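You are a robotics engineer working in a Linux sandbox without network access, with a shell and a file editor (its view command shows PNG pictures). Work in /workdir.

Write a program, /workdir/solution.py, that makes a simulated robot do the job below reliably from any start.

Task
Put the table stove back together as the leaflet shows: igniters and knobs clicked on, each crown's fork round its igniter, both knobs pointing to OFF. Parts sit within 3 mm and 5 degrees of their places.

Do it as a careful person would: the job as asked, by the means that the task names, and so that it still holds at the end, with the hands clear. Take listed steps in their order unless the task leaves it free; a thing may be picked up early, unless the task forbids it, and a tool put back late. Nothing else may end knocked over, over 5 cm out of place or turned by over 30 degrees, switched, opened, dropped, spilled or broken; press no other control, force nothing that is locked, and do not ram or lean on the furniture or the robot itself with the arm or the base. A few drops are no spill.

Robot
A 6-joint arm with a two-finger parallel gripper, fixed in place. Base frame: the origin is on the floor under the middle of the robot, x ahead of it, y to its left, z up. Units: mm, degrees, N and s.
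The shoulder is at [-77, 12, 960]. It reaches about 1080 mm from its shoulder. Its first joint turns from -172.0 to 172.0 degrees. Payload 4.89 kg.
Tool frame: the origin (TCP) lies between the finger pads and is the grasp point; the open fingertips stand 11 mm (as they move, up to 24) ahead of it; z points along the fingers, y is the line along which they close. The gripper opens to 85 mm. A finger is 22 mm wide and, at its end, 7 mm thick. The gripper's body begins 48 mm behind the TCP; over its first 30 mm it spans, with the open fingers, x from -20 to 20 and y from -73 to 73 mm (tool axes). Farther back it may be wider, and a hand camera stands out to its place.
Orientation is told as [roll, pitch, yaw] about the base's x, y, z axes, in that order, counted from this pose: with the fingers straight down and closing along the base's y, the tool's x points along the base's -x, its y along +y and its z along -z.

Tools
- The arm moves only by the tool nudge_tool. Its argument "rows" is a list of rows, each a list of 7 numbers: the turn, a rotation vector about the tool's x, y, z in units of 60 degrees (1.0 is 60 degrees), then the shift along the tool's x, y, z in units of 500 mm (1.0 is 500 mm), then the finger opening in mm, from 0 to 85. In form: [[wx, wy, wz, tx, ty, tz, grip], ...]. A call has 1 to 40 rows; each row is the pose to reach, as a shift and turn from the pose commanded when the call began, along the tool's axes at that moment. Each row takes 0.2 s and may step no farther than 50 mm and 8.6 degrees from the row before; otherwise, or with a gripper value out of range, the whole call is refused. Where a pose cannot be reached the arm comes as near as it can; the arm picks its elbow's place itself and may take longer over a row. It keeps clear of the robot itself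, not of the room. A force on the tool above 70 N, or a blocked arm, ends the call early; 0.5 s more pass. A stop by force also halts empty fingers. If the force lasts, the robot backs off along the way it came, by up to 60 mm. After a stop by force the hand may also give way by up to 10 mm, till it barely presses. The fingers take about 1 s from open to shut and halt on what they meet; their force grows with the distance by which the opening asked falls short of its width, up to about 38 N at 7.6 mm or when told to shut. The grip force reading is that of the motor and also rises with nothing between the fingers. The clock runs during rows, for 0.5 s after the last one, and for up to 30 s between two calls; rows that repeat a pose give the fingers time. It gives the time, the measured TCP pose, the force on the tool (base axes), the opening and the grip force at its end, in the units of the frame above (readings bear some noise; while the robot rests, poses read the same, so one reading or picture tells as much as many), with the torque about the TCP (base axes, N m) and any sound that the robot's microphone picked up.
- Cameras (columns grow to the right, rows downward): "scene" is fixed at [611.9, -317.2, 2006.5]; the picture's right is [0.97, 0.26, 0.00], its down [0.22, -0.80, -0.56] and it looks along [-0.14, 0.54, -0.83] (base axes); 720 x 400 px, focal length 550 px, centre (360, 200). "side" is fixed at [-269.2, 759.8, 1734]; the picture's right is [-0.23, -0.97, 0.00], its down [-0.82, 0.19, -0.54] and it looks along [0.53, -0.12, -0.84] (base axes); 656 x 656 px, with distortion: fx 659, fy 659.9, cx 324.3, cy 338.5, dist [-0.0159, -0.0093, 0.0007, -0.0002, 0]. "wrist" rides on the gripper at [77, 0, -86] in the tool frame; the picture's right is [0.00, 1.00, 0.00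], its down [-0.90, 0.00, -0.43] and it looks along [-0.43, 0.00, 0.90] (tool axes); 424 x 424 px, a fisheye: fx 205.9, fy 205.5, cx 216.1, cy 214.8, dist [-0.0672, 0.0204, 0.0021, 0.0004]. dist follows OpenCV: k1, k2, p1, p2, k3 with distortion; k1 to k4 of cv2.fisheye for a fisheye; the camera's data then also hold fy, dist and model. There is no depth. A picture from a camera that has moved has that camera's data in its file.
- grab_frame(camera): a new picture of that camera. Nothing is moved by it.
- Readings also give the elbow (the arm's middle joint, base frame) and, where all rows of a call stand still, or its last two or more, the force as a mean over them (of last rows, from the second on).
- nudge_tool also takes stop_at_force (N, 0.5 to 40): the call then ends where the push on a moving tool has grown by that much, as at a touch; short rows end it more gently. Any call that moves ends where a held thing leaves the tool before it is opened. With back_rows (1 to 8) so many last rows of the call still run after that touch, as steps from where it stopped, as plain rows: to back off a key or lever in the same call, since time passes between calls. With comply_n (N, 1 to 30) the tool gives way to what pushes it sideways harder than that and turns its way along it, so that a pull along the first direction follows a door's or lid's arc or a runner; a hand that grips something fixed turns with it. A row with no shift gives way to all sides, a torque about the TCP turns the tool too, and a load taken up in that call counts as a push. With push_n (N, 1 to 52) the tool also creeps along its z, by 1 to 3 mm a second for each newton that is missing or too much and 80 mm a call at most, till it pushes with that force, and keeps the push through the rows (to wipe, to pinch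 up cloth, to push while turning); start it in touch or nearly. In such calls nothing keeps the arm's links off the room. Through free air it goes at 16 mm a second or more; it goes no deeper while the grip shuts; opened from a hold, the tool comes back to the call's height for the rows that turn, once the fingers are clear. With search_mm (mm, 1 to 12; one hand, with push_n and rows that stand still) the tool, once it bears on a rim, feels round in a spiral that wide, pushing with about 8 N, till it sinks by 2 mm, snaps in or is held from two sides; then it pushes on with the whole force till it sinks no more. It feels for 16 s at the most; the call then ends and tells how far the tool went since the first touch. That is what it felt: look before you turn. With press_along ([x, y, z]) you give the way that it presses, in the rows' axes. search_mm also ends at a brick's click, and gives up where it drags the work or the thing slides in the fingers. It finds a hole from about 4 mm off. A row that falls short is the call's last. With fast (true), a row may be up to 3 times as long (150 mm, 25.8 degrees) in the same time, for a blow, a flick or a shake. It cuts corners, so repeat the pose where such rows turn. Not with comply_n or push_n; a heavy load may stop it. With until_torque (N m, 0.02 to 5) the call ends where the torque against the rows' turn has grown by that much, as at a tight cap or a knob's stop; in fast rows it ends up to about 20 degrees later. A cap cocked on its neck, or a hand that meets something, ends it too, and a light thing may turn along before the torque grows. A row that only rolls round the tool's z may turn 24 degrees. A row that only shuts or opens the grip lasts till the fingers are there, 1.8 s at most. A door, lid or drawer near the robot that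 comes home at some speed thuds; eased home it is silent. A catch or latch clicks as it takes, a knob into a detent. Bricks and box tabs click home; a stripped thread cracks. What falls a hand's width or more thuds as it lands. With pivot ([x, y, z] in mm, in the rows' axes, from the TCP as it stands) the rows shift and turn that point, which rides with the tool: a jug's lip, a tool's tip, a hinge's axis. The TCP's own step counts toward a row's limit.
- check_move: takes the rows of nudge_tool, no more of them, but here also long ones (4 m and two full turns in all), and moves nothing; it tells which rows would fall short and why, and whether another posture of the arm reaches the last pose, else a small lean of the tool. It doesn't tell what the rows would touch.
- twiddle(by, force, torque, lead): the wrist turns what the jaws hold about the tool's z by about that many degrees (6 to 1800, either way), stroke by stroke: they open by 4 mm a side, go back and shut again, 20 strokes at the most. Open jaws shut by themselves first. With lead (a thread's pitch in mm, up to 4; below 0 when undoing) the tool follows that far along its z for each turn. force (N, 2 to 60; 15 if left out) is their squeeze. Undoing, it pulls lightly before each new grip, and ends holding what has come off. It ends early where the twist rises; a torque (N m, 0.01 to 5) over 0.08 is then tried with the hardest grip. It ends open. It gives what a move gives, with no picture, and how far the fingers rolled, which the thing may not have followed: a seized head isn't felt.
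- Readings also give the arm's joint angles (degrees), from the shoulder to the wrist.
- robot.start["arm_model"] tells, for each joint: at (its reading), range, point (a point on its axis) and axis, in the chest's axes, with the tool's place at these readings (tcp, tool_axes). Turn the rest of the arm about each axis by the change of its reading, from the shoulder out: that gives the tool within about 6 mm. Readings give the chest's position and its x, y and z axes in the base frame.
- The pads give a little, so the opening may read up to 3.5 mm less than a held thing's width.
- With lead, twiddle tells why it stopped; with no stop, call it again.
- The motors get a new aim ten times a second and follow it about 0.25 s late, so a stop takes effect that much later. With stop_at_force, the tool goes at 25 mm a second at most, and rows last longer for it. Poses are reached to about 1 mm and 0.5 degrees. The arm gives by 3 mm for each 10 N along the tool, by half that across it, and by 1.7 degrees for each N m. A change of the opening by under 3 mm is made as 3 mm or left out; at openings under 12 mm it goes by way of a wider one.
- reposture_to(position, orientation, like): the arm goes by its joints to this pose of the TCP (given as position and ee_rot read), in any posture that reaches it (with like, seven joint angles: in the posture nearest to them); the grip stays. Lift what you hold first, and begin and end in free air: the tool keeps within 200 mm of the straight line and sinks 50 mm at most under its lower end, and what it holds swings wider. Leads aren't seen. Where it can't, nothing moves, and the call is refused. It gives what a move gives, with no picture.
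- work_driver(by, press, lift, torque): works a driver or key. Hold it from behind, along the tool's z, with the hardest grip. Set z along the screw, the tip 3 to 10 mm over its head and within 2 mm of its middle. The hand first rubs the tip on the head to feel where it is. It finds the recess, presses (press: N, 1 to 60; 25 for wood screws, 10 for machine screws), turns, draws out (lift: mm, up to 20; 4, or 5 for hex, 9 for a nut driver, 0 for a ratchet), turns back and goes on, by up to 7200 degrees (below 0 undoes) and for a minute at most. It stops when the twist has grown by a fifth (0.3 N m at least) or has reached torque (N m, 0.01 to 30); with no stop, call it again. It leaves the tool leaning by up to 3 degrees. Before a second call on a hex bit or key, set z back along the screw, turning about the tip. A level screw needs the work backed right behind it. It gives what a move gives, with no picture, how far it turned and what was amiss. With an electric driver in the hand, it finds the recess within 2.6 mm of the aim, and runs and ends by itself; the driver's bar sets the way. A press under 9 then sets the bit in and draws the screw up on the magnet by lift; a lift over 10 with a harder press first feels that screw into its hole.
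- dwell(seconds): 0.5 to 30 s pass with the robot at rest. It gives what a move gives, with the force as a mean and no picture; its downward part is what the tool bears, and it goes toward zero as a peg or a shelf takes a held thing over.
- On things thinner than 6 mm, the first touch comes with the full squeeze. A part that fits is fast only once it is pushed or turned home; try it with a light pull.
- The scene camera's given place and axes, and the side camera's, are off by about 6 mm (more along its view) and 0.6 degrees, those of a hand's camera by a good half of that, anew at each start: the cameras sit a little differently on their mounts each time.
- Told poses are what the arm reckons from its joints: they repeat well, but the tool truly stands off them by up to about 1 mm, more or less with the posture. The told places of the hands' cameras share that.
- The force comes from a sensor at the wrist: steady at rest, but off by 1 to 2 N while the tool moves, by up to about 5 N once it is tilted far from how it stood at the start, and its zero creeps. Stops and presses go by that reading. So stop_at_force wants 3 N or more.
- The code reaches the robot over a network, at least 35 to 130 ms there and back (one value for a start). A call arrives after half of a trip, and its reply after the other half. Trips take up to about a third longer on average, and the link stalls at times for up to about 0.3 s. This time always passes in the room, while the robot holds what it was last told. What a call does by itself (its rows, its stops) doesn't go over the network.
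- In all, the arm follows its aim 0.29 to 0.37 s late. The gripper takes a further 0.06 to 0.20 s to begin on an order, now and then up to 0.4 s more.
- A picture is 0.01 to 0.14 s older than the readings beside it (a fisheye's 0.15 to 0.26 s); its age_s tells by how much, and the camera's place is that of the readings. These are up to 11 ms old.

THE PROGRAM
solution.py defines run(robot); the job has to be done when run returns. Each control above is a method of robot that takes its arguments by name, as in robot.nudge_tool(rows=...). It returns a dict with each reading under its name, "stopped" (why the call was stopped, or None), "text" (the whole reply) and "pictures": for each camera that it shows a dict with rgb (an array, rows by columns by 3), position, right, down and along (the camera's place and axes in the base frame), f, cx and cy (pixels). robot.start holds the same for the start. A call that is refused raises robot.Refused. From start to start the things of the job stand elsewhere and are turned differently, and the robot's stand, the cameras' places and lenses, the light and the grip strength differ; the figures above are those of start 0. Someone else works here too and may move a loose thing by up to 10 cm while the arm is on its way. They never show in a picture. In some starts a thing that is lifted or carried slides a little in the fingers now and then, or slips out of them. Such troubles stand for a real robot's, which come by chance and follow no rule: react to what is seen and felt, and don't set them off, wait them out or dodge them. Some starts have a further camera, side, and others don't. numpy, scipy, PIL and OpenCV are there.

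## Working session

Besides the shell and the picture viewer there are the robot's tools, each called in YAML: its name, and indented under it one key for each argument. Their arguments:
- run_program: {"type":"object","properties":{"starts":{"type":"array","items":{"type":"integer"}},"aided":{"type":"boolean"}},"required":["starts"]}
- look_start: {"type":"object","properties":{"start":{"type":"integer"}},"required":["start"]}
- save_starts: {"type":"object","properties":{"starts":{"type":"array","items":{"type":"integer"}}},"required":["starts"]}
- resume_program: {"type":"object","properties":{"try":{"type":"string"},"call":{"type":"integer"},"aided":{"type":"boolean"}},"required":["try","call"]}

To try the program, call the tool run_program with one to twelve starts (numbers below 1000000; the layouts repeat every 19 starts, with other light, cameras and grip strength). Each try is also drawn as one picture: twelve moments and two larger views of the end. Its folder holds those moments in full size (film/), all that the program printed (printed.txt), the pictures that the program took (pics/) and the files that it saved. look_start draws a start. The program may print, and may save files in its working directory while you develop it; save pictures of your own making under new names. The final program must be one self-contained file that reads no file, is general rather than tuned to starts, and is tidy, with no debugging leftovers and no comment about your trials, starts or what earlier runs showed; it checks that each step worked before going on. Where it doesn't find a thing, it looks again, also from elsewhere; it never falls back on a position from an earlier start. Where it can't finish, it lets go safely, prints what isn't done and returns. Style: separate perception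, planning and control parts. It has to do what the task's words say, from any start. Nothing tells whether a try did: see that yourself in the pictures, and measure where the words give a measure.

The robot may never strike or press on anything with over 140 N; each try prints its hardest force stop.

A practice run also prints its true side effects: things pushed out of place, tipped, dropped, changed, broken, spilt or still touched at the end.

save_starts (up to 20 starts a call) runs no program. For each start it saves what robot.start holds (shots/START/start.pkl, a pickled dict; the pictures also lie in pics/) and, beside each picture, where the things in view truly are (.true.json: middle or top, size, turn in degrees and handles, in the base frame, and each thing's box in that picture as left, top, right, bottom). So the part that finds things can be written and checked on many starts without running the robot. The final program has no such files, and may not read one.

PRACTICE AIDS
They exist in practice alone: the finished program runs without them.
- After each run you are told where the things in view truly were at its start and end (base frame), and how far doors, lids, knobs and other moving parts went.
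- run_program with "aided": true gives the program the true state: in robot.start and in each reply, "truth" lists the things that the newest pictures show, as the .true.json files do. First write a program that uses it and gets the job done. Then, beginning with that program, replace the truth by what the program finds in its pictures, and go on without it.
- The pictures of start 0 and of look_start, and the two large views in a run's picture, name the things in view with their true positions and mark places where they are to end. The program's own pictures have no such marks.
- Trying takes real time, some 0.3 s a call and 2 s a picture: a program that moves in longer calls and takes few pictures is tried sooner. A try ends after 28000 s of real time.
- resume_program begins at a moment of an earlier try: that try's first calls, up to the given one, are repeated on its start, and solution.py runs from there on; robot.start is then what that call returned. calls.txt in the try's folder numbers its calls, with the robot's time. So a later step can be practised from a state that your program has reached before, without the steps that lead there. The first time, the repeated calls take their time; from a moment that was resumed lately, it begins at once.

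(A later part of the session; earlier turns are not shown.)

```bash
cd /workdir; cat src/40_planning.py
```

```text
# ======================================================================================
# Planning
# ======================================================================================

FINGERS_DOWN = np.diag([-1.0, 1.0, -1.0, 1.0])
FULL_OPENING = 85
LONGEST_STRETCH = 806.0
SPARE_SPOT = shift(0, -82)

Job = namedtuple("Job", "name model seat")
Grasp = namedtuple("Grasp", "tool opening cost")
Plan = namedtuple("Plan", "grasp goals seats cost")

# How a part is handled: its width between the pads; the places for the pads' middle, which close
# along y; how low they go on it, and how much lower with the hand leaning fully; how far above its
# seat it first can meet something; how far above it may stop and be in; whether it clicks on.
Handling = namedtuple("Handling", "width places low sink depth slack clicks")


def spins(step):
    return [turn(z=angle) for angle in range(0, 360, step)]


def either_way(places):
    return [place @ flip for place in places for flip in spins(180)]


HANDLING = {
    IGNITER: Handling(10.8, spins(15), 14, 0, 8, 9.5, True),
    RING: Handling(22.6, either_way(spin @ shift(y=54.4) for spin in spins(15)), 3.5, 0, 34, 4, False),
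    TUBE: Handling(24, spins(15), 14, 0, 12, 3, False),
    SUPPORT: Handling(6, either_way(spin @ shift(x=48) for spin in spins(90)), 46, 9, 12, 2.5, False),
    KNOB: Handling(12, either_way([turn(z=90)]), 14, 0.5, 11, 4, True),
    **{crown: Handling(2 * burner.crown_radius, spins(15), 6, 0, 15, 3, False)
       for crown, burner in zip(CROWNS, BURNERS)},
    **{cap: Handling(2 * burner.crown_radius, spins(15), 7, 2.5, 6, 3, False) for cap, burner in zip(CAPS, BURNERS)},
}


def leaflet_jobs():
    """The parts and their seats on the stove, in the leaflet's order."""
    steps = [([IGNITER] * 2, PIN_Y, 5), ([RING] * 2, BURNER_Y, 0), ([TUBE] * 2, BURNER_Y, 5), (CROWNS, BURNER_Y, 16.7),
             (CAPS, BURNER_Y, 32), ([SUPPORT] * 2, BURNER_Y, 0), ([KNOB] * 2, SPINDLE_Y, 0)]
    return [Job(f"{model.name} of the {burner.name} burner", model, shift(burner.x, y, z))
            for models, y, z in steps for model, burner in zip(models, BURNERS)]


def raised(pose, height):
    return shift(z=height) @ pose


def backed(tool, distance):
    """The hand drawn back, as nearly upward as its pads can slide along what they enclose."""
    return shift(*(distance * unit(UP - tool[2, 1] * tool[:3, 1]))) @ tool


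def pinch(place, lean, low, width, inset=None):
    """The hand at a place, leaning about its closing line.

    The pads' lowest corner is at the height low, and reaches past the place by inset.
    """
    inset = max(3.0, 11 * (1 - abs(lean) / 35)) if inset is None else inset
    side = 1 if lean >= 0 else -1
    return (place @ shift(side * inset, 0, low) @ FINGERS_DOWN @ turn(y=lean)
            @ shift(side * 11, 0, -tip_length(width)))


def openings(width):
    """Openings with which to come down round a part, and what each costs."""
    return [(round(width) + 16, 0.0), (round(width) + 9, 1.5)]


def upright_grasps(model):
    handling = HANDLING[model]
    leans, easy_lean = ((0, 6, -6, 12, -12), 2) if model is RING else ((0, 8, -8, 16, -16, 25, -25, 35, -35), 15)
    return [Grasp(pinch(place, lean, handling.low - handling.sink * abs(lean) / 35, handling.width),
                  opening, cost + (lean / easy_lean) ** 2)
            for place in handling.places for lean in leans for opening, cost in openings(handling.width)]


def lying_grasps(model):
    """Grasps across a lying cylinder."""
    width, level = HANDLING[model].width, inverse(model.rests[-1].pose)
    grasps = []
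    for place, lean, roll, (opening, cost) in product(spins(180), (0, 12, -12, 25, -25), (0, 7, -7, 14, -14),
                                                      [(round(width) + 12, 0), (round(width) + 7, 1.5)]):
        rolled = shift(z=model.radius) @ turn(x=roll) @ shift(z=-model.radius)
        low = 1 + (opening / 2 + 7) * abs(np.sin(np.radians(roll)))
        if low < model.radius:
            grasps.append(Grasp(level @ rolled @ pinch(place, lean, low, width), opening,
                                cost + (lean / 25) ** 2 + (roll / 6) ** 2))
    return grasps


def raising_grasps(model):
    """Grasps from beyond a lying cylinder's top end, with which it can be stood on its foot."""
    width, level = HANDLING[model].width, inverse(model.rests[-1].pose)
    return [Grasp(level @ pinch(np.eye(4), lean, 1, width, 6.5), round(width) + 12, ((lean - 50) / 5) ** 2)
            for lean in (50, 55, 45)]


class Room:
    """What is known of the robot's surroundings, and what the hand can do in them."""

    def __init__(self, shoulder):
        self.shoulder = shoulder
        self.stove = None
        self.loose = []
        self.fitted = []

    @property
    def top(self):
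        return USUAL_STOVE_TOP if self.stove is None else self.stove[2, 3]

    @property
    def floors(self):
        return self.top + np.array([-STOVE_HEIGHT, MAT_HEIGHT - STOVE_HEIGHT, 0])

    def seated(self):
        return [Sighting(job.model, self.stove @ job.seat, 1.0) for job in self.fitted]

    def covers(self):
        return [(STOVE, self.stove)] + [(model, pose) for model, pose, _ in self.seated()]

    def things(self):
        return [] if self.stove is None else self.covers() + [(model, pose) for model, pose, _ in self.loose]

    def hints(self, model):
        return ranked(sighting for sighting in self.loose if sighting.model is model)

    def forget(self, sighting):
        self.loose = [other for other in self.loose if other is not sighting]

    def note(self, sighting):
        """Enters a sighting in place of those that it contradicts."""
        self.loose = [other for other in self.loose if not overlaps(sighting, [other])] + [sighting]

    def azimuth(self, point):
        return heading(np.asarray(point)[:2] - self.shoulder[:2])

    def posture(self, tool):
        """How far the arm is stretched, and how far its wrist is turned from having the camera inward."""
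        wrist = tool[:3, 3] - 242 * tool[:3, 2] - self.shoulder
        plane = np.arctan2(wrist[1], wrist[0]) - np.arcsin(min(1, 134 / np.hypot(*wrist[:2])))
        normal = np.array([-np.sin(plane), np.cos(plane), 0])
        outward = unit(np.cross(tool[:3, 2], normal))
        return np.linalg.norm(wrist - 134 * normal - 100 * outward), heading(-outward @ tool[:3, :2])

    def within_reach(self, tool):
        inward = unit((self.shoulder - tool[:3, 3]) * [1, 1, 0])
        for _ in range(200):
            if self.posture(tool)[0] <= LONGEST_STRETCH:
                break
            tool = shift(*(2 * inward)) @ tool
        return tool

    def awkwardness(self, tool):
        stretch, roll = self.posture(tool)
        stretch = max(stretch, self.posture(backed(tool, 35))[0])
        if stretch > LONGEST_STRETCH or abs(roll) > 165:
            return np.inf
        return (roll / 130) ** 2 + ramp(stretch, 785, LONGEST_STRETCH) + (angle_between(tool[:3, 2], -UP) / 30) ** 2

    def crowding(self, tool, opening, things):
        """Nought where the hand is well clear of everything, above 20 where it touches something."""
        points = apply(tool, hand_points(opening))
        gaps = [distance_to(STOVE.solids[:1], apply(inverse(self.stove), points)).min()]
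        for model, pose in things:
            if np.linalg.norm((pose - tool)[:2, 3]) < model.radius + 200:
                distances = distance_to(hand_solids(opening), apply(inverse(tool) @ pose, model.hull))
                gaps += list(np.minimum.reduceat(distances, model.starts))
        table, mat, _ = self.floors
        lowest, lowest_bulk = points[:, 2].min(), points[hand_points(opening)[:, 2] < -45, 2].min()
        return (sum(2 * ramp(gap, 8, 0) ** 2 + 20 * ramp(gap, 0, -1.5) - min(gap, 0) for gap in gaps)
                + 3 * ramp(lowest, mat + 0.5, mat - 1) + 20 * ramp(lowest, table + 0.3, table - 1)
                + 20 * ramp(lowest_bulk, mat + 50, mat) ** 2)

    def cheapest(self, choices, limit=np.inf):
        """Of (tool, opening, cost) choices, the one with least cost in all: its index and that cost."""
        costs = [cost + self.awkwardness(tool) for tool, _, cost in choices]
        things, best = self.things(), None
        for index in np.argsort(costs):
            if costs[index] >= limit:
                break
            total = costs[index] + self.crowding(*choices[index][:2], things)
            if total < limit:
                best, limit = index, total
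        return best, limit

    def placing(self, model, held, goals, limit=np.inf):
        """The hand's pose that best brings a held part to one of the goals (or None), and its cost."""
        tools = [goal @ inverse(held) for goal in goals]
        index, cost = self.cheapest([(tool, round(HANDLING[model].width) + 7, 0) for tool in tools], limit)
        return None if index is None else tools[index], cost

    def transfer(self, sighting, grasps, goals, seats):
        """The best way to take a part with one of the grasps to one of the goals."""
        best, things = Plan(None, goals, seats, np.inf), self.things()
        costs = [grasp.cost + self.awkwardness(sighting.pose @ grasp.tool) for grasp in grasps]
        least = min(self.placing(sighting.model, inverse(grasps[index].tool), goals)[1] for index in np.argsort(costs)[:6])
        for index in np.argsort(costs):
            grasp, cost = grasps[index], costs[index]
            if cost + min(least, 10) - 1 >= best.cost or np.isinf(cost):
                break
            cost += self.crowding(sighting.pose @ grasp.tool, grasp.opening, things)
            if cost + min(least, 10) - 1 < best.cost:
                tool, more = self.placing(sighting.model, inverse(grasp.tool), goals, best.cost - cost)
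                if tool is not None:
                    best = Plan(grasp, goals, seats, cost + more)
        return best

    def seats(self, job):
        return [self.stove @ job.seat @ spin for spin in spins(job.model.symmetry or 15)]

    def spare_stands(self):
        return [self.stove @ SPARE_SPOT @ spin for spin in spins(15)]

    def spare_beds(self, model):
        """Poses for a cylinder to lie in on the stove, across the arm, so that both ends can be reached."""
        spot = (self.stove @ SPARE_SPOT)[:3, 3]
        return [shift(*spot) @ turn(z=self.azimuth(spot) + angle) @ model.rests[-1].pose for angle in (90, -90)]

    def can_raise(self, sighting):
        """Whether a lying part is where it can be stood up, whichever its top end is."""
        tool = raising_grasps(sighting.model)[0].tool
        return (abs(middle_of(sighting)[2] - sighting.model.radius - self.top) < 2 and abs(sighting.pose[2, 2]) < 0.1
                and all(self.cheapest([(pose @ tool, 24, 0)])[1] < 20
                        for pose in (sighting.pose, end_for_end(sighting.model, sighting.pose))))

    def plan(self, job, sighting, direct):
        """The next move of a part: to its seat if that can be, or else to a better pose on the stove."""
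        model = job.model
        if is_lying(sighting.pose):
            if self.can_raise(sighting):
                return self.transfer(sighting, raising_grasps(model), self.spare_stands(), False)
            return self.transfer(sighting, lying_grasps(model), self.spare_beds(model), False)
        plan = self.transfer(sighting, upright_grasps(model), self.seats(job), True)
        if model.radius < 50 and (plan.cost > 20 or not direct):
            detour = self.transfer(sighting, upright_grasps(model), self.spare_stands(), False)
            if detour.cost < plan.cost - 10 or not direct:
                return detour
        return plan

    def viewpoint(self, target, distance, roll):
        """The hand pointing at the target from above, leaning outward no more than its reach demands."""
        for lean in range(0, 60, 3):
            tool = (shift(*target) @ turn(z=self.azimuth(target)) @ turn(y=-lean) @ turn(z=roll)
                    @ FINGERS_DOWN @ shift(z=-distance))
            if self.posture(tool)[0] < LONGEST_STRETCH - 10:
                break
        return self.within_reach(self.over(tool, self.ceiling(tool, tool) + 15, hand_points(FULL_OPENING)))

    def end_views(self, sighting):
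        """Poses from which the camera sees one end of a lying cylinder each."""
        return [shift(*middle_of(sighting)) @ turn(z=heading(sighting.pose[:3, 2]) + angle) @ turn(y=-20)
                @ FINGERS_DOWN @ shift(z=-50) for angle in (0, 180)]

    def row_frame(self):
        """A frame at the stove with x away from the robot and y along one of the stove's edges."""
        azimuth = self.azimuth(self.stove[:3, 3])
        return shift(*self.stove[:3, 3]) @ turn(z=azimuth + wrap(heading(self.stove[:3, 0]) - azimuth, 90))

    def calibration_views(self):
        views = [((20, 0, 130), 0, 0), ((-10, -50, 80), 70, 0), ((-10, 50, 80), -70, 0),
                 ((0, -70, 70), 0, 25), ((0, 70, 70), 0, -25), ((20, 0, 60), 0, 0)]
        return [self.within_reach(self.row_frame() @ shift(*place) @ turn(z=yaw) @ FINGERS_DOWN @ turn(x=roll))
                for place, yaw, roll in views]

    def survey_views(self, tier):
        """Poses from which to look for parts; each tier looks from other places."""
        places = [[(60, y, 230) for y in (-420, -220, 0, 220, 420)],
                  [(x, y, 150) for x, sign in ((-20, -1), (150, 1)) for y in sign * np.arange(-480, 481, 160)],
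                  [(x, y, 210) for x, sign in ((-130, -1), (110, 1)) for y in sign * np.arange(-660, 661, 220)]]
        return [self.within_reach(self.row_frame() @ shift(*place) @ FINGERS_DOWN) for place in places[tier]]

    def ceiling(self, start, end):
        """The height of the highest thing near the level way between two poses."""
        if self.stove is None:
            return self.top + 150
        points = np.vstack([apply(pose, model.hull) for model, pose in self.things()])
        offsets, way = points[:, :2] - start[:2, 3], (end - start)[:2, 3]
        along = np.clip(offsets @ way / (way @ way + 1e-6), 0, 1)
        near = np.linalg.norm(offsets - along[:, None] * way, axis=1) < 160
        return max(points[near, 2].max(initial=0), self.top)

    @staticmethod
    def over(tool, level, points):
        """The pose raised so that none of the tool's points is below the level."""
        return raised(tool, max(0, level - apply(tool, points)[:, 2].min()))

    def waypoints(self, start, end, step):
        """Poses on the straight way to end; the wrist turns the way that keeps it off its stop."""
        yaws = []
        for pose in (start, end):
            rough = self.azimuth(pose[:3, 3]) - 12 + self.posture(pose)[1]
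            yaws.append(rough + wrap(heading(pose[:3, 1]) - 90 - rough))
        leans = [turn(z=-yaw) @ shift(*-pose[:3, 3]) @ pose for yaw, pose in zip(yaws, (start, end))]
        angle = abs(yaws[1] - yaws[0]) + gap(*leans)[1]
        way = end[:3, 3] - start[:3, 3]
        count = int(np.ceil(max(np.linalg.norm(way) / step, angle / 7.5, 1)))
        return [shift(*(start[:3, 3] + share * way)) @ turn(z=yaws[0] + share * (yaws[1] - yaws[0]))
                @ blend(*leans, share) for share in np.arange(1, count + 1) / count]

    def route(self, start, end, points):
        """Poses that lead over everything from above start to above end, for a tool with these points."""
        level = self.ceiling(start, end) + 12
        start, end = (self.over(pose, level, points) for pose in (start, end))
        return [self.within_reach(self.over(pose, level, points)) for pose in [start] + self.waypoints(start, end, 40)]
```

```bash
cd /workdir; cat src/50_arm.py src/60_job.py
```

```text
# ======================================================================================
# Control: the arm
# ======================================================================================


class Setback(Exception):
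    """A step did not work, and may be tried again."""


class Slipped(Setback):
    """The held part has left the fingers."""


class GaveUp(Exception):
    """The job can't be taken further."""


def pose_of(reading):
    pose = shift(*reading["position"])
    pose[:3, :3] = Rotation.from_euler("xyz", reading["ee_rot"], degrees=True).as_matrix()
    return pose @ FINGERS_DOWN


class Arm:
    """Moves the hand, and keeps track of what it was told, what it holds and what was heard."""

    def __init__(self, robot, room):
        self.robot, self.room, self.reading = robot, room, robot.start
        self.aim, self.opening, self.mount = self.pose, FULL_OPENING, NOMINAL_MOUNT
        self.held = None
        self.clicked = False

    @property
    def pose(self):
        return pose_of(self.reading)

    @property
    def width(self):
        return self.reading["grip_width"]

    def send(self, poses, **options):
        """One call of the robot; tells whether the hand got through."""
        steps = [untwist(inverse(self.aim) @ pose) for pose in poses]
        rows = [[float(value) for value in (*step[3:] / 60, *step[:3] / 500, self.opening)] for step in steps]
        self.reading = self.robot.nudge_tool(rows=rows, **options)
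        distance, angle = gap(self.pose, poses[-1])
        through = not self.reading["stopped"] and "push_n" not in options and distance < 6 and angle < 3
        self.aim = poses[-1] if through else self.pose
        for sound in re.findall(r"snap|pop", self.reading["text"].partition("heard")[2]):
            self.clicked = sound == "snap"
        if self.held and self.width < HANDLING[self.held.model].width - 4:
            raise Slipped(f"the {self.held.model.name} has slipped out of the fingers")
        return through

    def move(self, goals, step=45, rest=0, **options):
        """Goes through the goals on straight lines; tells whether it got there."""
        poses = [self.aim]
        for goal in goals:
            poses += self.room.waypoints(poses[-1], goal, step)
        poses = poses[1:] + poses[-1:] * rest
        return all(self.send(poses[first:first + 22], **options) for first in range(0, len(poses), 22))

    def feel(self, goal, force, step=3, rest=0):
        """Goes to the goal unless the push on the hand grows by force; tells whether it got there."""
        return self.move([goal], step, rest, stop_at_force=force)

    def travel(self, goal):
        """Up, over everything and down to the goal, where the hand comes to rest."""
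        points = hand_points(round(max(self.opening, self.width)))
        if self.held:
            points = np.vstack([points, apply(self.held.pose, self.held.model.hull)])
        route = self.room.route(self.aim, goal, points)
        descends = gap(route[-1], goal)[0] > 1
        arrived = ((gap(self.aim, route[0])[0] < 1 or self.move(route[:1], 25))
                   and self.move(route[1:], rest=0 if descends else 2)
                   and (not descends or self.feel(goal, 8, step=5, rest=2)))
        if not arrived:
            self.move([self.room.within_reach(raised(self.aim, 30))], 10)
            raise Setback("the hand has met something on its way")

    def grip(self, opening):
        self.aim, self.opening = self.pose, min(opening, FULL_OPENING)
        self.send([self.aim] * 2)

    def let_go(self, opening):
        self.held = None
        self.grip(opening)

    def search(self, force, width):
        """Presses downward, and feels round for a way in."""
        self.send([self.aim] * 2, push_n=force, search_mm=width, press_along=[float(v) for v in -self.aim[2, :3]])

    def look(self):
        self.aim = self.pose
        picture = self.robot.grab_frame(camera="wrist")["pictures"]["wrist"]
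        return View(picture, self.pose, self.width, self.mount)

    def look_from(self, pose):
        self.travel(pose)
        return self.look()

# ======================================================================================
# Control: the job
# ======================================================================================

SURE = 0.3
MOVES_PER_PART = 14


class Assembler:
    """Finds the stove and its parts, and fits them one after the other."""

    def __init__(self, robot):
        self.robot = robot
        self.room = Room(np.add(robot.start["chest position"], robot.start["arm_model"]["point"][0]))
        self.arm = Arm(robot, self.room)
        self.todo = leaflet_jobs()

    # ---- Finding the stove

    def places_to_seek_stove(self):
        views = [View(picture) for name, picture in self.robot.start["pictures"].items() if name != "wrist"]
        yield from (pose[:3, 3] for pose in stove_guesses(views)[:3])
        for azimuth in (45, 10, 80, -25, 115, -60):
            yield apply(turn(z=azimuth), [600, 0, USUAL_STOVE_TOP])

    def stove_seen_from_above(self, place):
        above = shift(*place) @ turn(z=self.room.azimuth(place)) @ shift(50, 0, 240) @ FINGERS_DOWN
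        view = self.arm.look_from(self.room.within_reach(above))
        return spot_stove(view), view

    def find_stove(self):
        """Finds the stove, and by it the exact place of the camera on the hand."""
        for place in self.places_to_seek_stove():
            self.room.stove, view = self.stove_seen_from_above(place)
            if self.room.stove is not None:
                views = [view] + [self.arm.look_from(pose) for pose in self.room.calibration_views()]
                result = calibrate(self.room.stove, views)
                if result:
                    self.room.stove, self.arm.mount = result
                    return
        raise GaveUp("the stove was not found")

    def check_stove(self, view):
        """Corrects the stove's pose by a view of it; tells whether it still stood where it was."""
        covers = self.room.covers()[1:]
        if self.arm.held:
            covers.append((self.arm.held.model, view.tool @ self.arm.held.pose))
        result = fit(STOVE, self.room.stove, [view], [0.7, 0.7, 0.2, 0.02, 0.02, 0.15], (4, 3, 2, 1.5), covers)
        if result.support[0] > 0.3:
            self.room.stove = result.pose
            return True
        stove, _ = self.stove_seen_from_above(self.room.stove[:3, 3])
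        if stove is not None and gap(stove, self.room.stove)[0] > 4:
            self.room.stove = shift(*stove[:2, 3], self.room.top) @ turn(z=heading(stove[:3, 0]))
        return False

    # ---- Finding parts

    def survey(self, tier):
        self.arm.opening = FULL_OPENING
        views = [self.arm.look_from(pose) for pose in self.room.survey_views(tier)]
        wanted, table, top = [job.model for job in self.todo], self.room.floors[:2].mean(), self.room.top
        self.room.loose = [sighting for level in ([table, top] if self.room.fitted or tier else [table])
                           for sighting in spot_parts(wanted, views, self.room.stove, level, self.room.seated())]

    def close_views(self, hint, rolls=(-60, 60), distance=100):
        self.arm.opening = FULL_OPENING
        target = middle_of(hint) + UP * hint.model.height / 2
        poses = [self.room.viewpoint(target, distance, roll) for roll in rolls]
        if gap(self.arm.aim, poses[-1])[1] < gap(self.arm.aim, poses[0])[1]:
            poses.reverse()
        return [self.arm.look_from(pose) for pose in poses]

    def inspection(self, model, views):
        return Inspection(model, views, self.room.floors, self.room.covers())

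    def examine(self, hint, views):
        """The part at the hint, or else the best of its kind round about, or None."""
        model, room = hint.model, self.room
        others = room.seated() + [other for other in room.loose if other.model is not model and other.score > 0.5]
        for radius in (20, 130):
            guesses = [hint]
            for level, on_stove in ((room.floors[:2].mean(), False), (room.top, True)):
                overheads = [Overhead(view, middle_of(hint), radius + model.radius, level, 1.2) for view in views]
                guesses += [guess for guess in proposals(model, overheads, 4)
                            if outside_stove(guess, room.stove) != on_stove and not overlaps(guess, others)][:8]
            sighting = self.inspection(model, views).best([guess.pose for guess in guesses])
            if sighting.score > SURE:
                return sighting
        return None

    def inspect(self, hint):
        """Looks closely for a part; gives it (or None) and the views."""
        views = self.close_views(hint)
        sighting = self.examine(hint, views)
        if sighting is None and hint.score > 0.5:
            views = self.close_views(hint, (-110, 0, 110), 130)
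            sighting = self.examine(hint, views)
        if sighting and apart(sighting, hint) > 25:
            views = self.close_views(sighting)
            sighting = self.examine(sighting, views)
        return sighting, views

    def locate(self, model):
        for tier in (0, 1, 2, None):
            for hint in self.room.hints(model):
                sighting, views = self.inspect(hint)
                self.room.forget(hint)
                if sighting:
                    self.room.note(sighting._replace(score=1.0))
                    return sighting, views
            if tier is not None:
                self.survey(tier)
        raise GaveUp(f"no {model.name} was found")

    def right_way_round(self, igniter):
        """The lying igniter with its z axis pointing away from the end that shows the socket."""
        views = [self.arm.look_from(pose) for pose in self.room.end_views(igniter)]
        pose = self.inspection(IGNITER, views).polished(igniter.pose).pose
        foot, top = (socket_darkness(pose, view) for view in views)
        return igniter._replace(pose=igniter.pose if foot > top else end_for_end(IGNITER, igniter.pose))

    # ---- Handling parts

    def pick(self, sighting, grasp, views):
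        arm, model = self.arm, sighting.model
        tips = apply(sighting.pose @ grasp.tool, hand_points(grasp.opening))[:, 2].min()
        approach = apply(sighting.pose, model.hull)[:, 2].max() + 12 - tips
        arm.opening = grasp.opening
        view = arm.look_from(backed(sighting.pose @ grasp.tool, approach))
        if fit(model, sighting.pose, [view], [1] * 6, (3, 2), self.room.covers()).support[0] < 0.2:
            raise Setback(f"the {model.name} is no longer where it was seen")
        tool = self.inspection(model, views + [view]).polished(sighting.pose).pose @ grasp.tool
        arm.move([backed(tool, approach)])
        if not arm.feel(tool, 4):
            if gap(arm.pose, tool)[0] > 3.5:
                arm.move([backed(arm.aim, 25)], 10)
                raise Setback(f"the fingers have met something beside the {model.name}")
            arm.move([backed(arm.aim, 0.7)])
        arm.grip(0)
        if abs(arm.width - HANDLING[model].width) > 2.5:
            arm.grip(grasp.opening)
            arm.move([backed(arm.aim, approach)], 10)
            raise Setback(f"the fingers have not closed on the {model.name}")
        miss = untwist(inverse(arm.pose) @ tool)
        arm.held = Sighting(model, shift(miss[0], 0, miss[2]) @ inverse(grasp.tool), 1.0)
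        self.room.loose = [other for other in self.room.loose if other.model is not model or apart(other, sighting) > 15]
        arm.move([backed(arm.aim, approach)], 8)

    def release(self):
        """Lets go of the held part and draws the hand back; gives the part as it should now stand."""
        arm, held = self.arm, self.arm.held
        sighting = held._replace(pose=arm.pose @ held.pose)
        arm.let_go(round(arm.width) + 7)
        arm.move([backed(arm.aim, 30)], 8)
        return sighting

    def put_down(self, tool):
        self.arm.travel(raised(tool, 10))
        self.arm.aim = self.arm.pose
        self.arm.feel(raised(tool, -6), 3, step=2)
        self.room.note(self.release())

    def check_hold(self, view):
        """Corrects the held part's pose in the hand by a view of it."""
        held = self.arm.held
        result = fit(held.model, view.tool @ held.pose, [view], [1.5, 1.5, 1, 1, 1, 1.5], (5, 4, 3, 2, 1.5))
        if result.support[0] > 0.25:
            self.arm.held = held._replace(pose=inverse(view.tool) @ result.pose)

    def hand_at_seat(self, job):
        """The hand's pose that seats the held part, turned as little as can be from how it is now."""
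        seat, held = self.room.stove @ job.seat, self.arm.held.pose
        spin = heading((inverse(seat) @ self.arm.pose @ held)[:3, 0])
        if job.model.symmetry:
            spin -= wrap(spin, job.model.symmetry)
        return seat @ turn(z=spin) @ inverse(held)

    def insert(self, job, tool):
        """Brings the held part down on its seat and presses it home; tells whether it went in."""
        arm, handling = self.arm, HANDLING[job.model]
        hover = handling.depth + 6
        for offset in ((0, 0, 0), (0, 0, 0), (1.5, 0, 2.5), (-1.5, 0, -2.5), (0, 1.5, 0), (0, -1.5, 0)):
            view = arm.look_from(raised(tool, hover))
            self.check_hold(view)
            if not self.check_stove(view):
                tool = self.room.placing(job.model, arm.held.pose, self.room.seats(job))[0]
                continue
            tool = self.hand_at_seat(job)
            aim = tool @ arm.held.pose @ shift(*offset[:2]) @ turn(z=offset[2]) @ inverse(arm.held.pose)
            arm.move([raised(aim, hover)])
            arm.clicked = False
            arm.feel(raised(aim, -3), 4, step=2)
            if arm.pose[2, 3] - tool[2, 3] > handling.slack and job.model is not RING:
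                arm.search(10, 4)
            if arm.pose[2, 3] - tool[2, 3] < handling.slack and (not handling.clicks or self.press_home()):
                return True
            arm.aim = arm.pose
            arm.move([raised(arm.aim, max(3, tool[2, 3] + hover - arm.aim[2, 3]))], 5)
        return False

    def press_home(self):
        arm = self.arm
        if not arm.clicked:
            arm.feel(raised(arm.aim, -22), 24, step=1.5)
        if not arm.clicked:
            arm.search(28, 3)
        return arm.clicked

    def check_seat(self, job):
        """Tells whether the part is seen on its seat; if not, it counts as loose again."""
        seat = Sighting(job.model, self.room.stove @ job.seat, 1.0)
        views = self.close_views(seat, distance=70)
        sighting = Inspection(job.model, views, [seat.pose[2, 3]], self.room.covers()).polished(seat.pose)
        step = untwist(inverse(seat.pose) @ sighting.pose)
        turned = abs(step[5]) if job.model.symmetry else 0
        if sighting.score > 0.2 and np.linalg.norm(step[:3]) < 2.6 and max(tilt_of(sighting.pose), turned) < 4:
            return True
        self.room.note(seat)
        return False

    def advance(self, job, direct):
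        """Makes one move with a part; tells whether that has fitted it."""
        sighting, views = self.locate(job.model)
        if job.model is IGNITER and is_lying(sighting.pose) and self.room.can_raise(sighting):
            sighting = self.right_way_round(sighting)
        plan = self.room.plan(job, sighting, direct)
        if plan.grasp is None:
            raise GaveUp(f"the {job.model.name} is out of reach")
        self.pick(sighting, plan.grasp, views)
        tool = self.room.placing(job.model, self.arm.held.pose, plan.goals)[0]
        if not plan.seats:
            self.put_down(tool)
            return False
        if not self.insert(job, tool):
            raise Setback(f"the {job.name} would not go in")
        self.release()
        return self.check_seat(job)

    def fit_part(self, job):
        for _ in range(MOVES_PER_PART):
            try:
                if self.advance(job, True):
                    return
            except Setback as setback:
                print(f"{job.name}: {setback}")
                self.recover(job)
        raise GaveUp(f"the {job.name} could not be fitted")

    def recover(self, job):
        """Leaves the hand empty, and notes where the part that it held should be sought."""
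        arm, held = self.arm, self.arm.held
        if held and arm.width < HANDLING[held.model].width - 4:
            self.room.note(held._replace(pose=arm.pose @ held.pose))
            arm.let_go(30)
        elif held:
            goals = self.room.seats(job) if held.model.radius > 50 else self.room.spare_stands()
            self.put_down(self.room.placing(held.model, held.pose, goals)[0])

    def assemble(self):
        self.find_stove()
        self.survey(0)
        while self.todo:
            self.fit_part(self.todo[0])
            self.room.fitted.append(self.todo.pop(0))

    def withdraw(self):
        self.arm.travel(self.room.within_reach(raised(self.arm.aim, max(0, self.room.top + 220 - self.arm.aim[2, 3]))))


def run(robot):
    assembler = Assembler(robot)
    try:
        assembler.assemble()
    except (GaveUp, Setback) as trouble:
        print(f"Stopped: {trouble}.")
    assembler.withdraw()
    print("Not done: " + ", ".join(job.name for job in assembler.todo) if assembler.todo else "The stove is assembled.")
```

```bash
cd /workdir; cat dev/probe.py dev/lib.py dev/t14.py dev/t11.py dev/t8.py dev/t15.py; ls runs
```

```text
# ---------------------------------------------------------------- dev probe
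import pickle, time, traceback
np.set_printoptions(precision=1, suppress=True, linewidth=220)
LOG = open('log.txt', 'w'); REC = {'views': [], 'events': []}; ST = {'n': 0, 'truth': [], 'asm': None}
TRUE = {'large crown': 'large burner crown', 'small crown': 'small burner crown', 'large cap': 'large burner cap', 'small cap': 'small burner cap', 'knob': 'stove knob'}
def say(*a): print(f"[{ST['n']} t{ST['asm'].arm.reading['t']:.0f}]", *a, file=LOG, flush=True)
def loc(p):
    S = ST['asm'].room.stove
    return np.round(p if S is None else apply(inverse(S), p), 1)
def versus(s):
    M = s.model; c = apply(s.pose, (M.hull.min(0) * [1, 1, 0] + M.hull.max(0)) / 2)
    T = [t for t in ST['truth'] if t['name'] == TRUE.get(M.name, M.name)]
    out = f"{M.name} at {loc(c)} tilt {tilt_of(s.pose):.0f} score {s.score:.2f}"
    if T:
        t = min(T, key=lambda t: np.linalg.norm(c - t['centre'])); out += f" ERR {c - t['centre']} truetilt {t['tilt']}"
        if M.symmetry: out += f" dyaw {wrap(heading(s.pose[:3, 0]) - t['yaw'], M.symmetry):.1f}"
        if is_lying(s.pose): out += f" axisdot {(np.array(t['centre']) - c) @ s.pose[:3, 2]:.1f}"
    return out
def hook(cls, name, after=None, before=None):
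    old = getattr(cls, name)
    def new(self, *a, **k):
        pre = before(self, *a, **k) if before else None
        r = old(self, *a, **k)
        if after: after(self, r, pre, *a, **k)
        return r
    setattr(cls, name, new)
class Spy:
    def __init__(s, r): s.r = r; s.start = r.start; s.Refused = r.Refused
    def nudge_tool(s, **k):
        ST['n'] += 1; r = s.r.nudge_tool(**k)
        extra = [l for l in r['text'].split('\n') if l and not l.startswith(('chest', 'elbow', 'joint', 't:', 'force', 'mean force', 'position', 'ee_rot', 'moment', 'grip_width', 'finger_force'))]
        if extra: say('   call', {a: b for a, b in k.items() if a not in ('rows', 'press_along')}, loc(np.array(r['position'])), 'F', r['force'], 'w', r['grip_width'], ' | '.join(extra).replace("; the commanded pose now lies on the row's line, as far along as the tool got", '').replace('the force on the tool changed by as much as was asked', 'F')[:260])
        return r
    def grab_frame(s, **k):
        ST['n'] += 1; r = s.r.grab_frame(**k); ST['truth'] = r.get('truth', []); ST['pic'] = r['pictures'][k['camera']]; return r
def _look(self, v, pre):
    v.index = len(REC['views']); REC['views'].append(dict(picture=ST['pic'], tool=v.tool, width=self.width, truth=ST['truth'], call=ST['n']))
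hook(Arm, 'look', _look)
def ev(kind, **k):
    a = ST['asm']; REC['events'].append(dict(kind=kind, stove=a.room.stove, mount=a.arm.mount, fitted=len(a.room.fitted), call=ST['n'], last=len(REC['views']) - 1, **k))
pk = lambda s: s and (s.model.name, s.pose, s.score)
hook(Assembler, 'find_stove', lambda s, r, p: say('stove', untwist(s.room.stove), 'mount', untwist(inverse(NOMINAL_MOUNT) @ s.arm.mount)))
hook(Assembler, 'survey', lambda s, r, p, tier: (say('survey', tier, len(s.room.loose)), ev('survey', loose=[pk(x) for x in s.room.loose])))
hook(Assembler, 'examine', lambda s, r, p, hint, views: (say('examine', [v.index for v in views], f'hint {hint.score:.2f}', versus(r) if r else f'NONE {loc(middle_of(hint))}'), ev('examine', hint=pk(hint), views=[v.index for v in views], result=pk(r))))
hook(Assembler, 'right_way_round', lambda s, r, p, g: (say('ends', versus(r)), ev('ends', sighting=pk(g), result=pk(r))))
def _plan(s, r, p, job, g, direct):
    if r.grasp is None: return say('NO PLAN')
    T = g.pose @ r.grasp.tool; say(f"plan seats={r.seats} cost {r.cost:.1f} graspcost {r.grasp.cost:.1f} open {r.grasp.opening} lean {angle_between(T[:3, 2], -UP):.0f} posture {np.array(s.posture(T))} took {time.process_time() - p:.1f}")
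hook(Room, 'plan', _plan, lambda *a: time.process_time())
hook(Assembler, 'pick', lambda s, r, p, g, grasp, views: (say('picked', s.arm.width), ev('pick', sighting=pk(g), held=pk(s.arm.held))))
def _hold(s, r, p, v):
    d = inverse(v.tool) @ v.tool @ s.arm.held.pose; m = s.arm.held.model
    say('hold', v.index, 'moved', m.middle(d) - m.middle(p), Rotation.from_matrix(d[:3, :3] @ p[:3, :3].T).as_rotvec(degrees=True), versus(s.arm.held._replace(pose=v.tool @ d))); ev('hold', before=p, held=pk(s.arm.held))
hook(Assembler, 'check_hold', _hold, lambda s, v: s.arm.held.pose)
hook(Assembler, 'check_stove', lambda s, r, p, v: say('stovefit', r, untwist(inverse(p) @ s.room.stove)), lambda s, v: s.room.stove)
hook(Assembler, 'insert', lambda s, r, p, job, tool: say('inserted', r, untwist(inverse(s.room.stove @ job.seat) @ s.arm.pose @ s.arm.held.pose)[:3]))
hook(Assembler, 'put_down', lambda s, r, p, tool: say('put down', versus(s.room.loose[-1])))
hook(Assembler, 'fit_part', None, lambda s, job: say('=====', job.name))
hook(Assembler, 'check_seat', lambda s, r, p, job: (say('SEATED' if r else 'NOT SEATED', versus(ST['polished'])), ev('seat', ok=r, result=pk(ST['polished']))))
hook(Inspection, 'polished', lambda s, r, p, pose: ST.update(polished=r))
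hook(Assembler, '__init__', lambda s, r, p, robot: ST.update(asm=s))
_sd = socket_darkness
def socket_darkness(pose, view):
    r = _sd(pose, view); say(f'darkness {r:.2f}'); return r
_print = print
def print(*a, **k):
    if 'file' not in k: say('PRINT', *a)
    _print(*a, **k)
_run = run
def run(robot):
    try: _run(Spy(robot))
    except Exception: say(traceback.format_exc()); _print(traceback.format_exc()[-600:])
    finally: pickle.dump(REC, open('rec.pkl', 'wb'))
import glob, json, pickle, sys, time, os, re
for f in sorted(glob.glob('/workdir/src/*.py')): exec(compile(open(f).read(),f,'exec'))
np.set_printoptions(precision=2,suppress=True,linewidth=220)
def grid(ims,n):
    ims=list(ims)
    while len(ims)%n: ims.append(ims[0]*0)
    return np.vstack([np.hstack(ims[i:i+n]) for i in range(0,len(ims),n)])
def save(n,rgb): cv2.imwrite('/workdir/tmp/'+n,np.ascontiguousarray(rgb[...,::-1]) if rgb.ndim==3 else rgb)
def norm(f,g=.75): return (np.clip(f/np.percentile(f,99.5),0,1)**g*255).astype(np.uint8).copy()
def recs(s): return pickle.load(open(glob.glob(f'/workdir/runs/*_start{s}/recs.pkl')[0],'rb'))
def rview(r,mount=NOMINAL_MOUNT):
    p=r['pictures']['wrist']; T=frame(p['position'],p['along'],p['right'])@inverse(NOMINAL_MOUNT)
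    w=85
    if isinstance(r['tag'],tuple): t=r['tag'][1]; w=min(85,int(min(t['size'][:2])+16)) if t['size'][0]<100 else 36
    return View(p,T,w,mount)
def overlay(view,model,pose,size=300,w=None,covers=(),text=''):
    e=visible_edges(model,pose,view,covers); uv=view.pixels(apply(pose,e.points)); al=view.pixels(apply(pose,model.hull))
    c=(al.min(0)+al.max(0))/2; w=w or max(np.ptp(al,axis=0))+20; k=size/w
    M=np.array([[k,0,size/2-k*c[0]],[0,k,size/2-k*c[1]]]); im=norm(cv2.warpAffine(view.image,M,(size,size),flags=cv2.INTER_CUBIC)+1e-3)
    for p in uv: cv2.circle(im,tuple(np.round((M[:,:2]@p+M[:,2])*16).astype(int)),13,(255,0,0),-1,cv2.LINE_AA,4)
    cv2.putText(im,text,(3,14),0,.45,(255,255,0),1,cv2.LINE_AA)
    return im
def truth_stove(R):
    st=[t for t in R[0]['truth'] if t['name']=='table stove'][0]; return shift(*st['centre'][:2],800)@turn(z=st['yaw'])
ALL=[IGNITER,RING,TUBE,SUPPORT,KNOB]+CROWNS+CAPS; BY={m.name:m for m in ALL}
def load(run):
    R=pickle.load(open(glob.glob(f'/workdir/runs/{run}*/rec.pkl')[0],'rb')); m=R['events'][-1]['mount']
    R['V']=lambda i:View(R['views'][i]['picture'],R['views'][i]['tool'],R['views'][i]['width'],m)
    return R
def sg(t): return t and Sighting(BY[t[0]],t[1],t[2])
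def crop(view,point,w,size=250,text=''):
    c=view.pixels(np.array([point]))[0]; k=size/w
    im=norm(cv2.warpAffine(view.image,np.array([[k,0,size/2-k*c[0]],[0,k,size/2-k*c[1]]]),(size,size),flags=cv2.INTER_CUBIC)+1e-3)
    cv2.putText(im,text,(3,14),0,.45,(255,0,0),1,cv2.LINE_AA); return im
__name__='x'; exec(open('t2.py').read())
sv=pickle.load(open('survey.pkl','rb')); BY={m.name:m for m in NAMES.values()}
for s in eval(sys.argv[1]):
    R=recs(s); T=things(R); room=Room(np.array([60,0,960.])); room.stove=cal[s][1]
    room.loose=[Sighting(BY[n],p,sc) for n,p,sc in sv[s] if any(NAMES[t['name']].name==n and np.linalg.norm(BY[n].middle(p)-t['centre'])<13 for t in T)]
    out=[]; t0=time.time()
    for job in leaflet_jobs():
        if not room.hints(job.model): out.append('MISSING'); continue
        g=room.hints(job.model)[0]; room.loose=[o for o in room.loose if not(o.model is g.model and apart(o,g)<15)]
        t=min(T,key=lambda t:np.linalg.norm(middle_of(g)-t['centre']))
        if t['tilt'] in (0,90): g=g._replace(pose=shift(*middle_of(g)[:2],t['foot_top_z'][0]+(t['foot_top_z'][0] in(746,747,738,739))*(748 if t['foot_top_z'][0]>745 else 740)-(t['foot_top_z'][0] in(746,747,738,739))*t['foot_top_z'][0]+room.top-800)@turn(z=heading(g.pose[:3,2 if t['tilt'] else 0]))@g.model.rests[-1 if t['tilt'] else 0].pose)
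        room.loose.append(g); p=room.plan(job,g,True)
        if p.grasp is None: out.append(job.model.name[-5:]+':NONE')
        else: out.append(f"{job.model.name[-4:]}:{p.cost:.0f}/{angle_between((g.pose@p.grasp.tool)[:3,2],-UP):.0f}{'' if p.seats else '*'}")
        room.forget(g); room.fitted.append(job)
    print(s,' '.join(out),round(time.time()-t0))
__name__='x'; exec(open('t2.py').read())
W=[IGNITER,RING,TUBE,SUPPORT,KNOB]*2+CROWNS+CAPS; out={}
for s in range(19,38):
    R=recs(s); m,S=cal[s]; V=[rview(r,m) for r in [R[1]]+R[8:12]]; T=things(R); t0=time.time()
    F=spot_parts(W,V,S,S[2,3]-56,[]); line=[]; out[s]=F
    for name,M in NAMES.items():
        own=[f for f in F if f.model is M]; ok=[any(t['name']==name and np.linalg.norm(middle_of(f)-t['centre'])<13 for t in T) for f in own]; n=W.count(M)
        tr=min([f.score for f,o in zip(own,ok) if o]+[1]); fa=max([f.score for f,o in zip(own,ok) if not o]+[0])
        if sum(ok[:n])<n or tr-fa<.1 or tr<.4: line.append(name+':'+' '.join(f"{'T' if o else 'f'}{f.score:.2f}" for f,o in zip(own,ok)))
    print(s,len(T),round(time.time()-t0),' | '.join(line))
pickle.dump({s:[(f.model.name,f.pose,f.score) for f in F] for s,F in out.items()},open('survey.pkl','wb'))
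__name__='x'; exec(open('t2.py').read())
def examine(M,V,near,radius,floors):
    O=[Overhead(v,near,radius+M.radius,744,1.2) for v in V]; I=Inspection(M,V,floors); G=[g.pose for g in proposals(M,O,4)[:10]]
    return [I.best(G)],[I.on_best_floor(g,(8,6,4,3,2)) for g in G]
if 1:
  ims=[];res={};rows={}
  for s in range(19,38):
    R=recs(s); m,S=cal[s]; floors=S[2,3]+np.array([-60,-52,0])
    for k in range(12,len(R),3):
        t=R[k]['tag'][1]
        if t['name'] not in NAMES or (s,k)==(31,12): continue
        M=NAMES[t['name']]; V=[rview(r,m) for r in R[k:k+3]]; t0=time.time()
        now=t
        F,A=examine(M,V[:2],t['centre'],120,floors)
        f=F[0]; g=Inspection(M,V,floors).polished(f.pose)
        cen=lambda p:apply(p,(M.hull.min(0)*[1,1,0]+M.hull.max(0))/2)
        res[s,k]=(t['name'],f.pose,g.pose,now); e=cen(g.pose)-now['centre']; tl=min(tilt_of(g.pose),180-tilt_of(g.pose)); y=wrap(heading(g.pose[:3,0])-now['yaw'],M.symmetry) if M.symmetry else 0
        false=max([a.score for a in A if apart(a,f)>M.radius+8]+[0]); d=np.linalg.norm(cen(f.pose)-cen(g.pose))
        rows.setdefault(M.name,[]).append([*e,tl-now['tilt'],y,f.score,g.score,false,d,time.time()-t0])
        if np.abs(e).max()>(3 if M is IGNITER else 2) or abs(tl-now['tilt'])>3 or abs(y)>2.5 or d>1 or false>f.score-.1: print(s,k,M.name,now['tilt'],np.array(rows[M.name][-1]))
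  for n,a in rows.items(): a=np.array(a); print(n,len(a),'mean',a.mean(0)[:5],'sd',a.std(0)[:5],'score',a[:,5].min().round(2),a[:,6].min().round(2),'false',a[:,7].max().round(2),'t',a[:,9].max().round(1))
  pickle.dump(res,open('close.pkl','wb'))
exec(open('lib.py').read())
R=load('014'); ims=[]
for e in R['events']:
    if e['kind']=='examine' and e['hint'][0]=='igniter' and e['views'][0] in (15,23,32,34,46,51):
        g=sg(e['result'] or e['hint']); ims+=[overlay(R['V'](i),IGNITER,g.pose,220,70,text=str(i)) if e['views'][0] in(32,34) else crop(R['V'](i),middle_of(g),70,220,str(i)) for i in e['views'][:2]]
    if e['kind']=='ends':
        g=sg(e['result']); ims+=[crop(R['V'](i),middle_of(g),70,220,'end %d'%i) for i in (e['last']-1,e['last'])]
save('a.png',grid(ims,8))
002_start0
003_start0
004_start0
005_start0
006_start0
007_start0
008_start0
009_start0
010_start0
011_start19
011_start20
011_start21
011_start22
012_start23
012_start24
012_start25
012_start26
012_start27
012_start28
012_start29
012_start30
013_start31
013_start32
013_start33
013_start34
013_start35
013_start36
013_start37
014_start38
```

```bash
cd /workdir; cut -c1-230 runs/014_start38/log.txt | head -150
```

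```text
[14 t26] stove [316.6 542.9 799.2   0.    0.  -45. ] mount [ 0.   0.3  2.7 -0.  -0.  -0.1]
[24 t40] survey 0 30
[24 t40] ===== igniter of the large burner
[28 t58] examine [12, 13] hint 0.63 igniter at [245.7 100.  -46.6] tilt 90 score 0.55 ERR [-1.   1.8 -0.5] truetilt 90 axisdot -2.1
[28 t58] plan seats=False cost 2.4 graspcost 0.0 open 23 lean 0 posture [555.8 -87.5] took 0.1
[35 t71] picked 10.7
[39 t76]    call {'stop_at_force': 3} [ -0.3 -81.4  24.6] F [0.8, 0.4, 0.7] w 10.7 stopped in row 9: F
[41 t82] put down igniter at [ -0.  -81.2   4.9] tilt 90 score 1.00 ERR [-302.9   47.4   51.1] truetilt 90 axisdot -298.0
[45 t88] examine [15, 16] hint 1.00 NONE [ -0.  -81.2   4.9]
[51 t102] examine [17, 18, 19] hint 1.00 igniter at [ -0.3 -81.    5.5] tilt 90 score 0.36 ERR [-1.9  0.8 -0.3] truetilt 90 axisdot -2.1
[57 t118] darkness 0.45
[57 t118] darkness 0.81
[57 t118] ends igniter at [ -0.3 -81.    5.5] tilt 90 score 0.36 ERR [-1.9  0.8 -0.3] truetilt 90 axisdot 2.1
[57 t118] plan seats=False cost 7.7 graspcost 0.0 open 23 lean 50 posture [476.1 -41.4] took 0.2
[63 t128] picked 10.7
[68 t137]    call {'stop_at_force': 3} [   5.1 -100.9   31.4] F [0.5, 1.3, 0.6] w 10.7 stopped in row 7: F
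[70 t142] put down igniter at [ -0.  -82.   13.3] tilt 0 score 1.00 ERR [-2.4 -0.1  7.5] truetilt 90
[74 t150] examine [23, 24] hint 1.00 NONE [ -0.  -82.   13.3]
[80 t164] examine [25, 26, 27] hint 1.00 igniter at [ -0.  -82.3  12.6] tilt 0 score 0.47 ERR [ 0.3 -0.3 -2.3] truetilt 0
[80 t164] plan seats=True cost 0.6 graspcost 0.3 open 27 lean 8 posture [386.2   7.5] took 1.4
[86 t178] picked 10.7
[90 t182] hold 29 moved [-0.9 -0.3 -0.6] [-0.   0.4  0. ] igniter at [-99.6  -0.1  32. ] tilt 1 score 1.00 ERR [ 0.1  0.2 -1.9] truetilt 0
[90 t182] stovefit True [ 0.2  0.   0.1 -0.  -0.  -0.1]
[92 t183]    call {'stop_at_force': 4} [-100.3   -2.4   45.6] F [0.0, 0.3, 0.9] w 10.7 stopped in row 9: F
[93 t185]    call {'stop_at_force': 24} [-100.2   -1.9   44.4] F [1.0, 0.4, 0.7] w 10.7 heard: snap | stopped in row 10: F
[93 t188] inserted True [0.3 0.4 0.3]
[99 t198] SEATED igniter at [-99.9  -1.4  17.5] tilt 1 score 0.62 ERR [ 0.1 -0.5 -3.3] truetilt 0
[99 t198] ===== igniter of the small burner
[103 t205] examine [32, 33] hint 0.50 igniter at [ 37.2 235.4 -34.2] tilt 71 score 0.31 ERR [264.7  69.7 -55. ] truetilt 0 axisdot 146.7
[103 t205] plan seats=False cost 2.9 graspcost 0.0 open 23 lean 19 posture [695.1 -86.3] took 0.1
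[105 t209]    call {'stop_at_force': 8} [ 43.6 234.8  29.3] F [0.4, 0.2, -0.5] w 23.2 stopped in row 3: F
[106 t212] PRINT igniter of the small burner: the hand has met something on its way
[110 t219] examine [34, 35] hint 1.00 igniter at [ 31.9 239.5 -38.9] tilt 5 score 0.33 ERR [263.7  76.3 -59.7] truetilt 0
[110 t219] plan seats=True cost 0.1 graspcost 0.0 open 27 lean 5 posture [700.5  -3.7] took 0.4
[112 t224]    call {'stop_at_force': 8} [ 28.3 237.5  17.2] F [-0.1, 0.1, -1.0] w 27.5 stopped in row 7: F
[113 t227] PRINT igniter of the small burner: the hand has met something on its way
[117 t234] examine [36, 37] hint 1.00 igniter at [ 32.2 240.7 -37.1] tilt 7 score 0.32 ERR [264.8  77.  -57.9] truetilt 0
[117 t234] plan seats=True cost 0.1 graspcost 0.0 open 27 lean 7 posture [692.5  -3.9] took 0.4
[120 t241] PRINT igniter of the small burner: the igniter is no longer where it was seen
[125 t250] examine [39, 40] hint 1.00 igniter at [-24.6 273.  -47.5] tilt 0 score 0.31 ERR [247.6 140.  -68.3] truetilt 0
[129 t260] examine [41, 42] hint 0.31 NONE [-24.6 273.  -47.5]
[133 t271] examine [43, 44] hint 0.48 igniter at [-314.5   77.4  -46.6] tilt 90 score 0.45 ERR [-1.6 -2.  -0.4] truetilt 90 axisdot 2.5
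[133 t271] plan seats=False cost 5.3 graspcost 0.2 open 23 lean 12 posture [678.9 -35.9] took 0.2
[140 t285] picked 10.7
[144 t292]    call {'stop_at_force': 3} [ -1.1 -83.1  28. ] F [0.0, 0.6, -0.2] w 10.7 stopped in row 8: F
[146 t297] put down igniter at [  0.  -82.5   5.7] tilt 90 score 1.00 ERR [  13.3 -128.5  -15.1] truetilt 0 axisdot -60.8
[150 t304] examine [46, 47] hint 1.00 igniter at [ -0.  -80.8   5.4] tilt 90 score 0.33 ERR [-1.5  0.7 -0.4] truetilt 90 axisdot 1.6
[159 t321] darkness 0.76
[159 t321] darkness 0.50
[159 t321] ends igniter at [ -0.  -80.8   5.4] tilt 90 score 0.33 ERR [-1.5  0.7 -0.4] truetilt 90 axisdot 1.6
[159 t321] plan seats=False cost 7.6 graspcost 0.0 open 23 lean 50 posture [484.5 -39.8] took 0.2
[168 t339] picked 10.7
[173 t349]    call {'stop_at_force': 3} [   4.9 -101.8   31.5] F [0.8, 1.6, 0.0] w 10.7 stopped in row 7: F
[175 t354] put down igniter at [ -0.3 -82.2  13.5] tilt 0 score 1.00 ERR [-2.7 -0.1  7.7] truetilt 90
[179 t362] examine [51, 52] hint 1.00 igniter at [  0.3 -83.1  12.6] tilt 0 score 0.32 ERR [ 0.1 -1.2 -2.2] truetilt 0
[179 t362] plan seats=True cost 0.0 graspcost 0.0 open 27 lean 0 posture [422.7   7.1] took 0.4
[185 t373] picked 10.7
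[189 t378] hold 54 moved [-0.5 -0.2 -0.1] [-0.1  0.1 -0. ] igniter at [100.1  -0.2  31. ] tilt 0 score 1.00 ERR [ 0.2 -0.2 -2.8] truetilt 0
[189 t378] stovefit True [-0.4 -0.   0.1  0.   0.   0.1]
[191 t379]    call {'stop_at_force': 4} [100.1  -1.9  50.5] F [0.5, -0.2, -1.7] w 10.7 stopped in row 6: F
[192 t381]    call {'stop_at_force': 24} [100.3  -1.6  43.5] F [0.2, -0.6, 0.8] w 10.7 heard: snap | stopped in row 13: F
[192 t384] inserted True [ 0.4 -0.1 -0.2]
[198 t394] SEATED igniter at [100.5  -1.   17.4] tilt 0 score 0.58 ERR [-0.2 -0.8 -3.3] truetilt 0
[198 t394] ===== drip ring of the large burner
[202 t402] examine [57, 58] hint 0.57 drip ring at [432.9 -63.4 -46.5] tilt 0 score 0.40 ERR [-0.2  1.1 -1.2] truetilt 0
[202 t402] plan seats=True cost 3.4 graspcost 0.0 open 39 lean 0 posture [447.6   2.9] took 3.2
[205 t412] PRINT drip ring of the large burner: the drip ring is no longer where it was seen
[210 t421] examine [60, 61] hint 1.00 drip ring at [395.6 -18.  -47.1] tilt 0 score 0.38 ERR [ 0.5 -0.4 -1.8] truetilt 0
[214 t428] examine [62, 63] hint 0.38 drip ring at [395.9 -19.3 -47. ] tilt 0 score 0.40 ERR [-0.2 -1.6 -1.7] truetilt 0
[214 t428] plan seats=True cost 3.4 graspcost 0.0 open 39 lean 0 posture [479.7  -2.5] took 2.7
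[221 t444] picked 23.2
[224 t450] PRINT drip ring of the large burner: the hand has met something on its way
[226 t452] PRINT Stopped: the hand has met something on its way.
[227 t454] PRINT Not done: drip ring of the large burner, drip ring of the small burner, mixer tube of the large burner, mixer tube of the small burner, large crown of the large burner, small crown of the small burner, large cap o
```

View /workdir/start0/pics/000_scene.png

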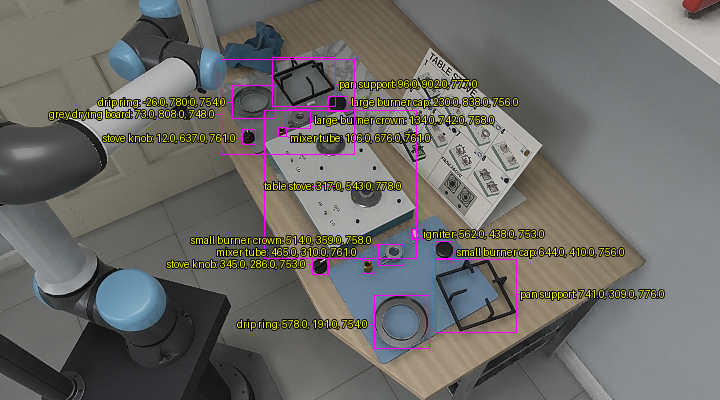

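```bash
cd /workdir; ls runs/014_start38 runs/014_start38/film | head -40; sed -n 215,230p runs/014_start38/calls.txt | cut -c1-400; cat runs/014_start38/printed.txt | tail -20 | cut -c1-300
```

```text
runs/014_start38:
calls.txt
film
film.png
log.txt
pics
printed.txt
rec.pkl
solution.py

runs/014_start38/film:
00_0s.png
01_24s.png
02_53s.png
03_80s.png
04_102s.png
05_134s.png
06_160s.png
07_205s.png
08_250s.png
09_318s.png
10_378s.png
11_454s.png
215 434.4 s nudge_tool
216 437.2 s nudge_tool
217 437.2 s grab_frame
218 438.4 s nudge_tool
219 440.6 s nudge_tool
220 442.3 s nudge_tool
221 443.6 s nudge_tool
222 445.0 s nudge_tool
223 448.8 s nudge_tool
224 450.1 s nudge_tool
225 451.1 s nudge_tool
226 452.4 s nudge_tool
227 454.2 s nudge_tool
igniter of the small burner: the hand has met something on its way
igniter of the small burner: the hand has met something on its way
igniter of the small burner: the igniter is no longer where it was seen
drip ring of the large burner: the drip ring is no longer where it was seen
drip ring of the large burner: the hand has met something on its way
Stopped: the hand has met something on its way.
Not done: drip ring of the large burner, drip ring of the small burner, mixer tube of the large burner, mixer tube of the small burner, large crown of the large burner, small crown of the small burner, large cap of the large burner, small cap of the small burner, pan support of the large burner, pan
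```

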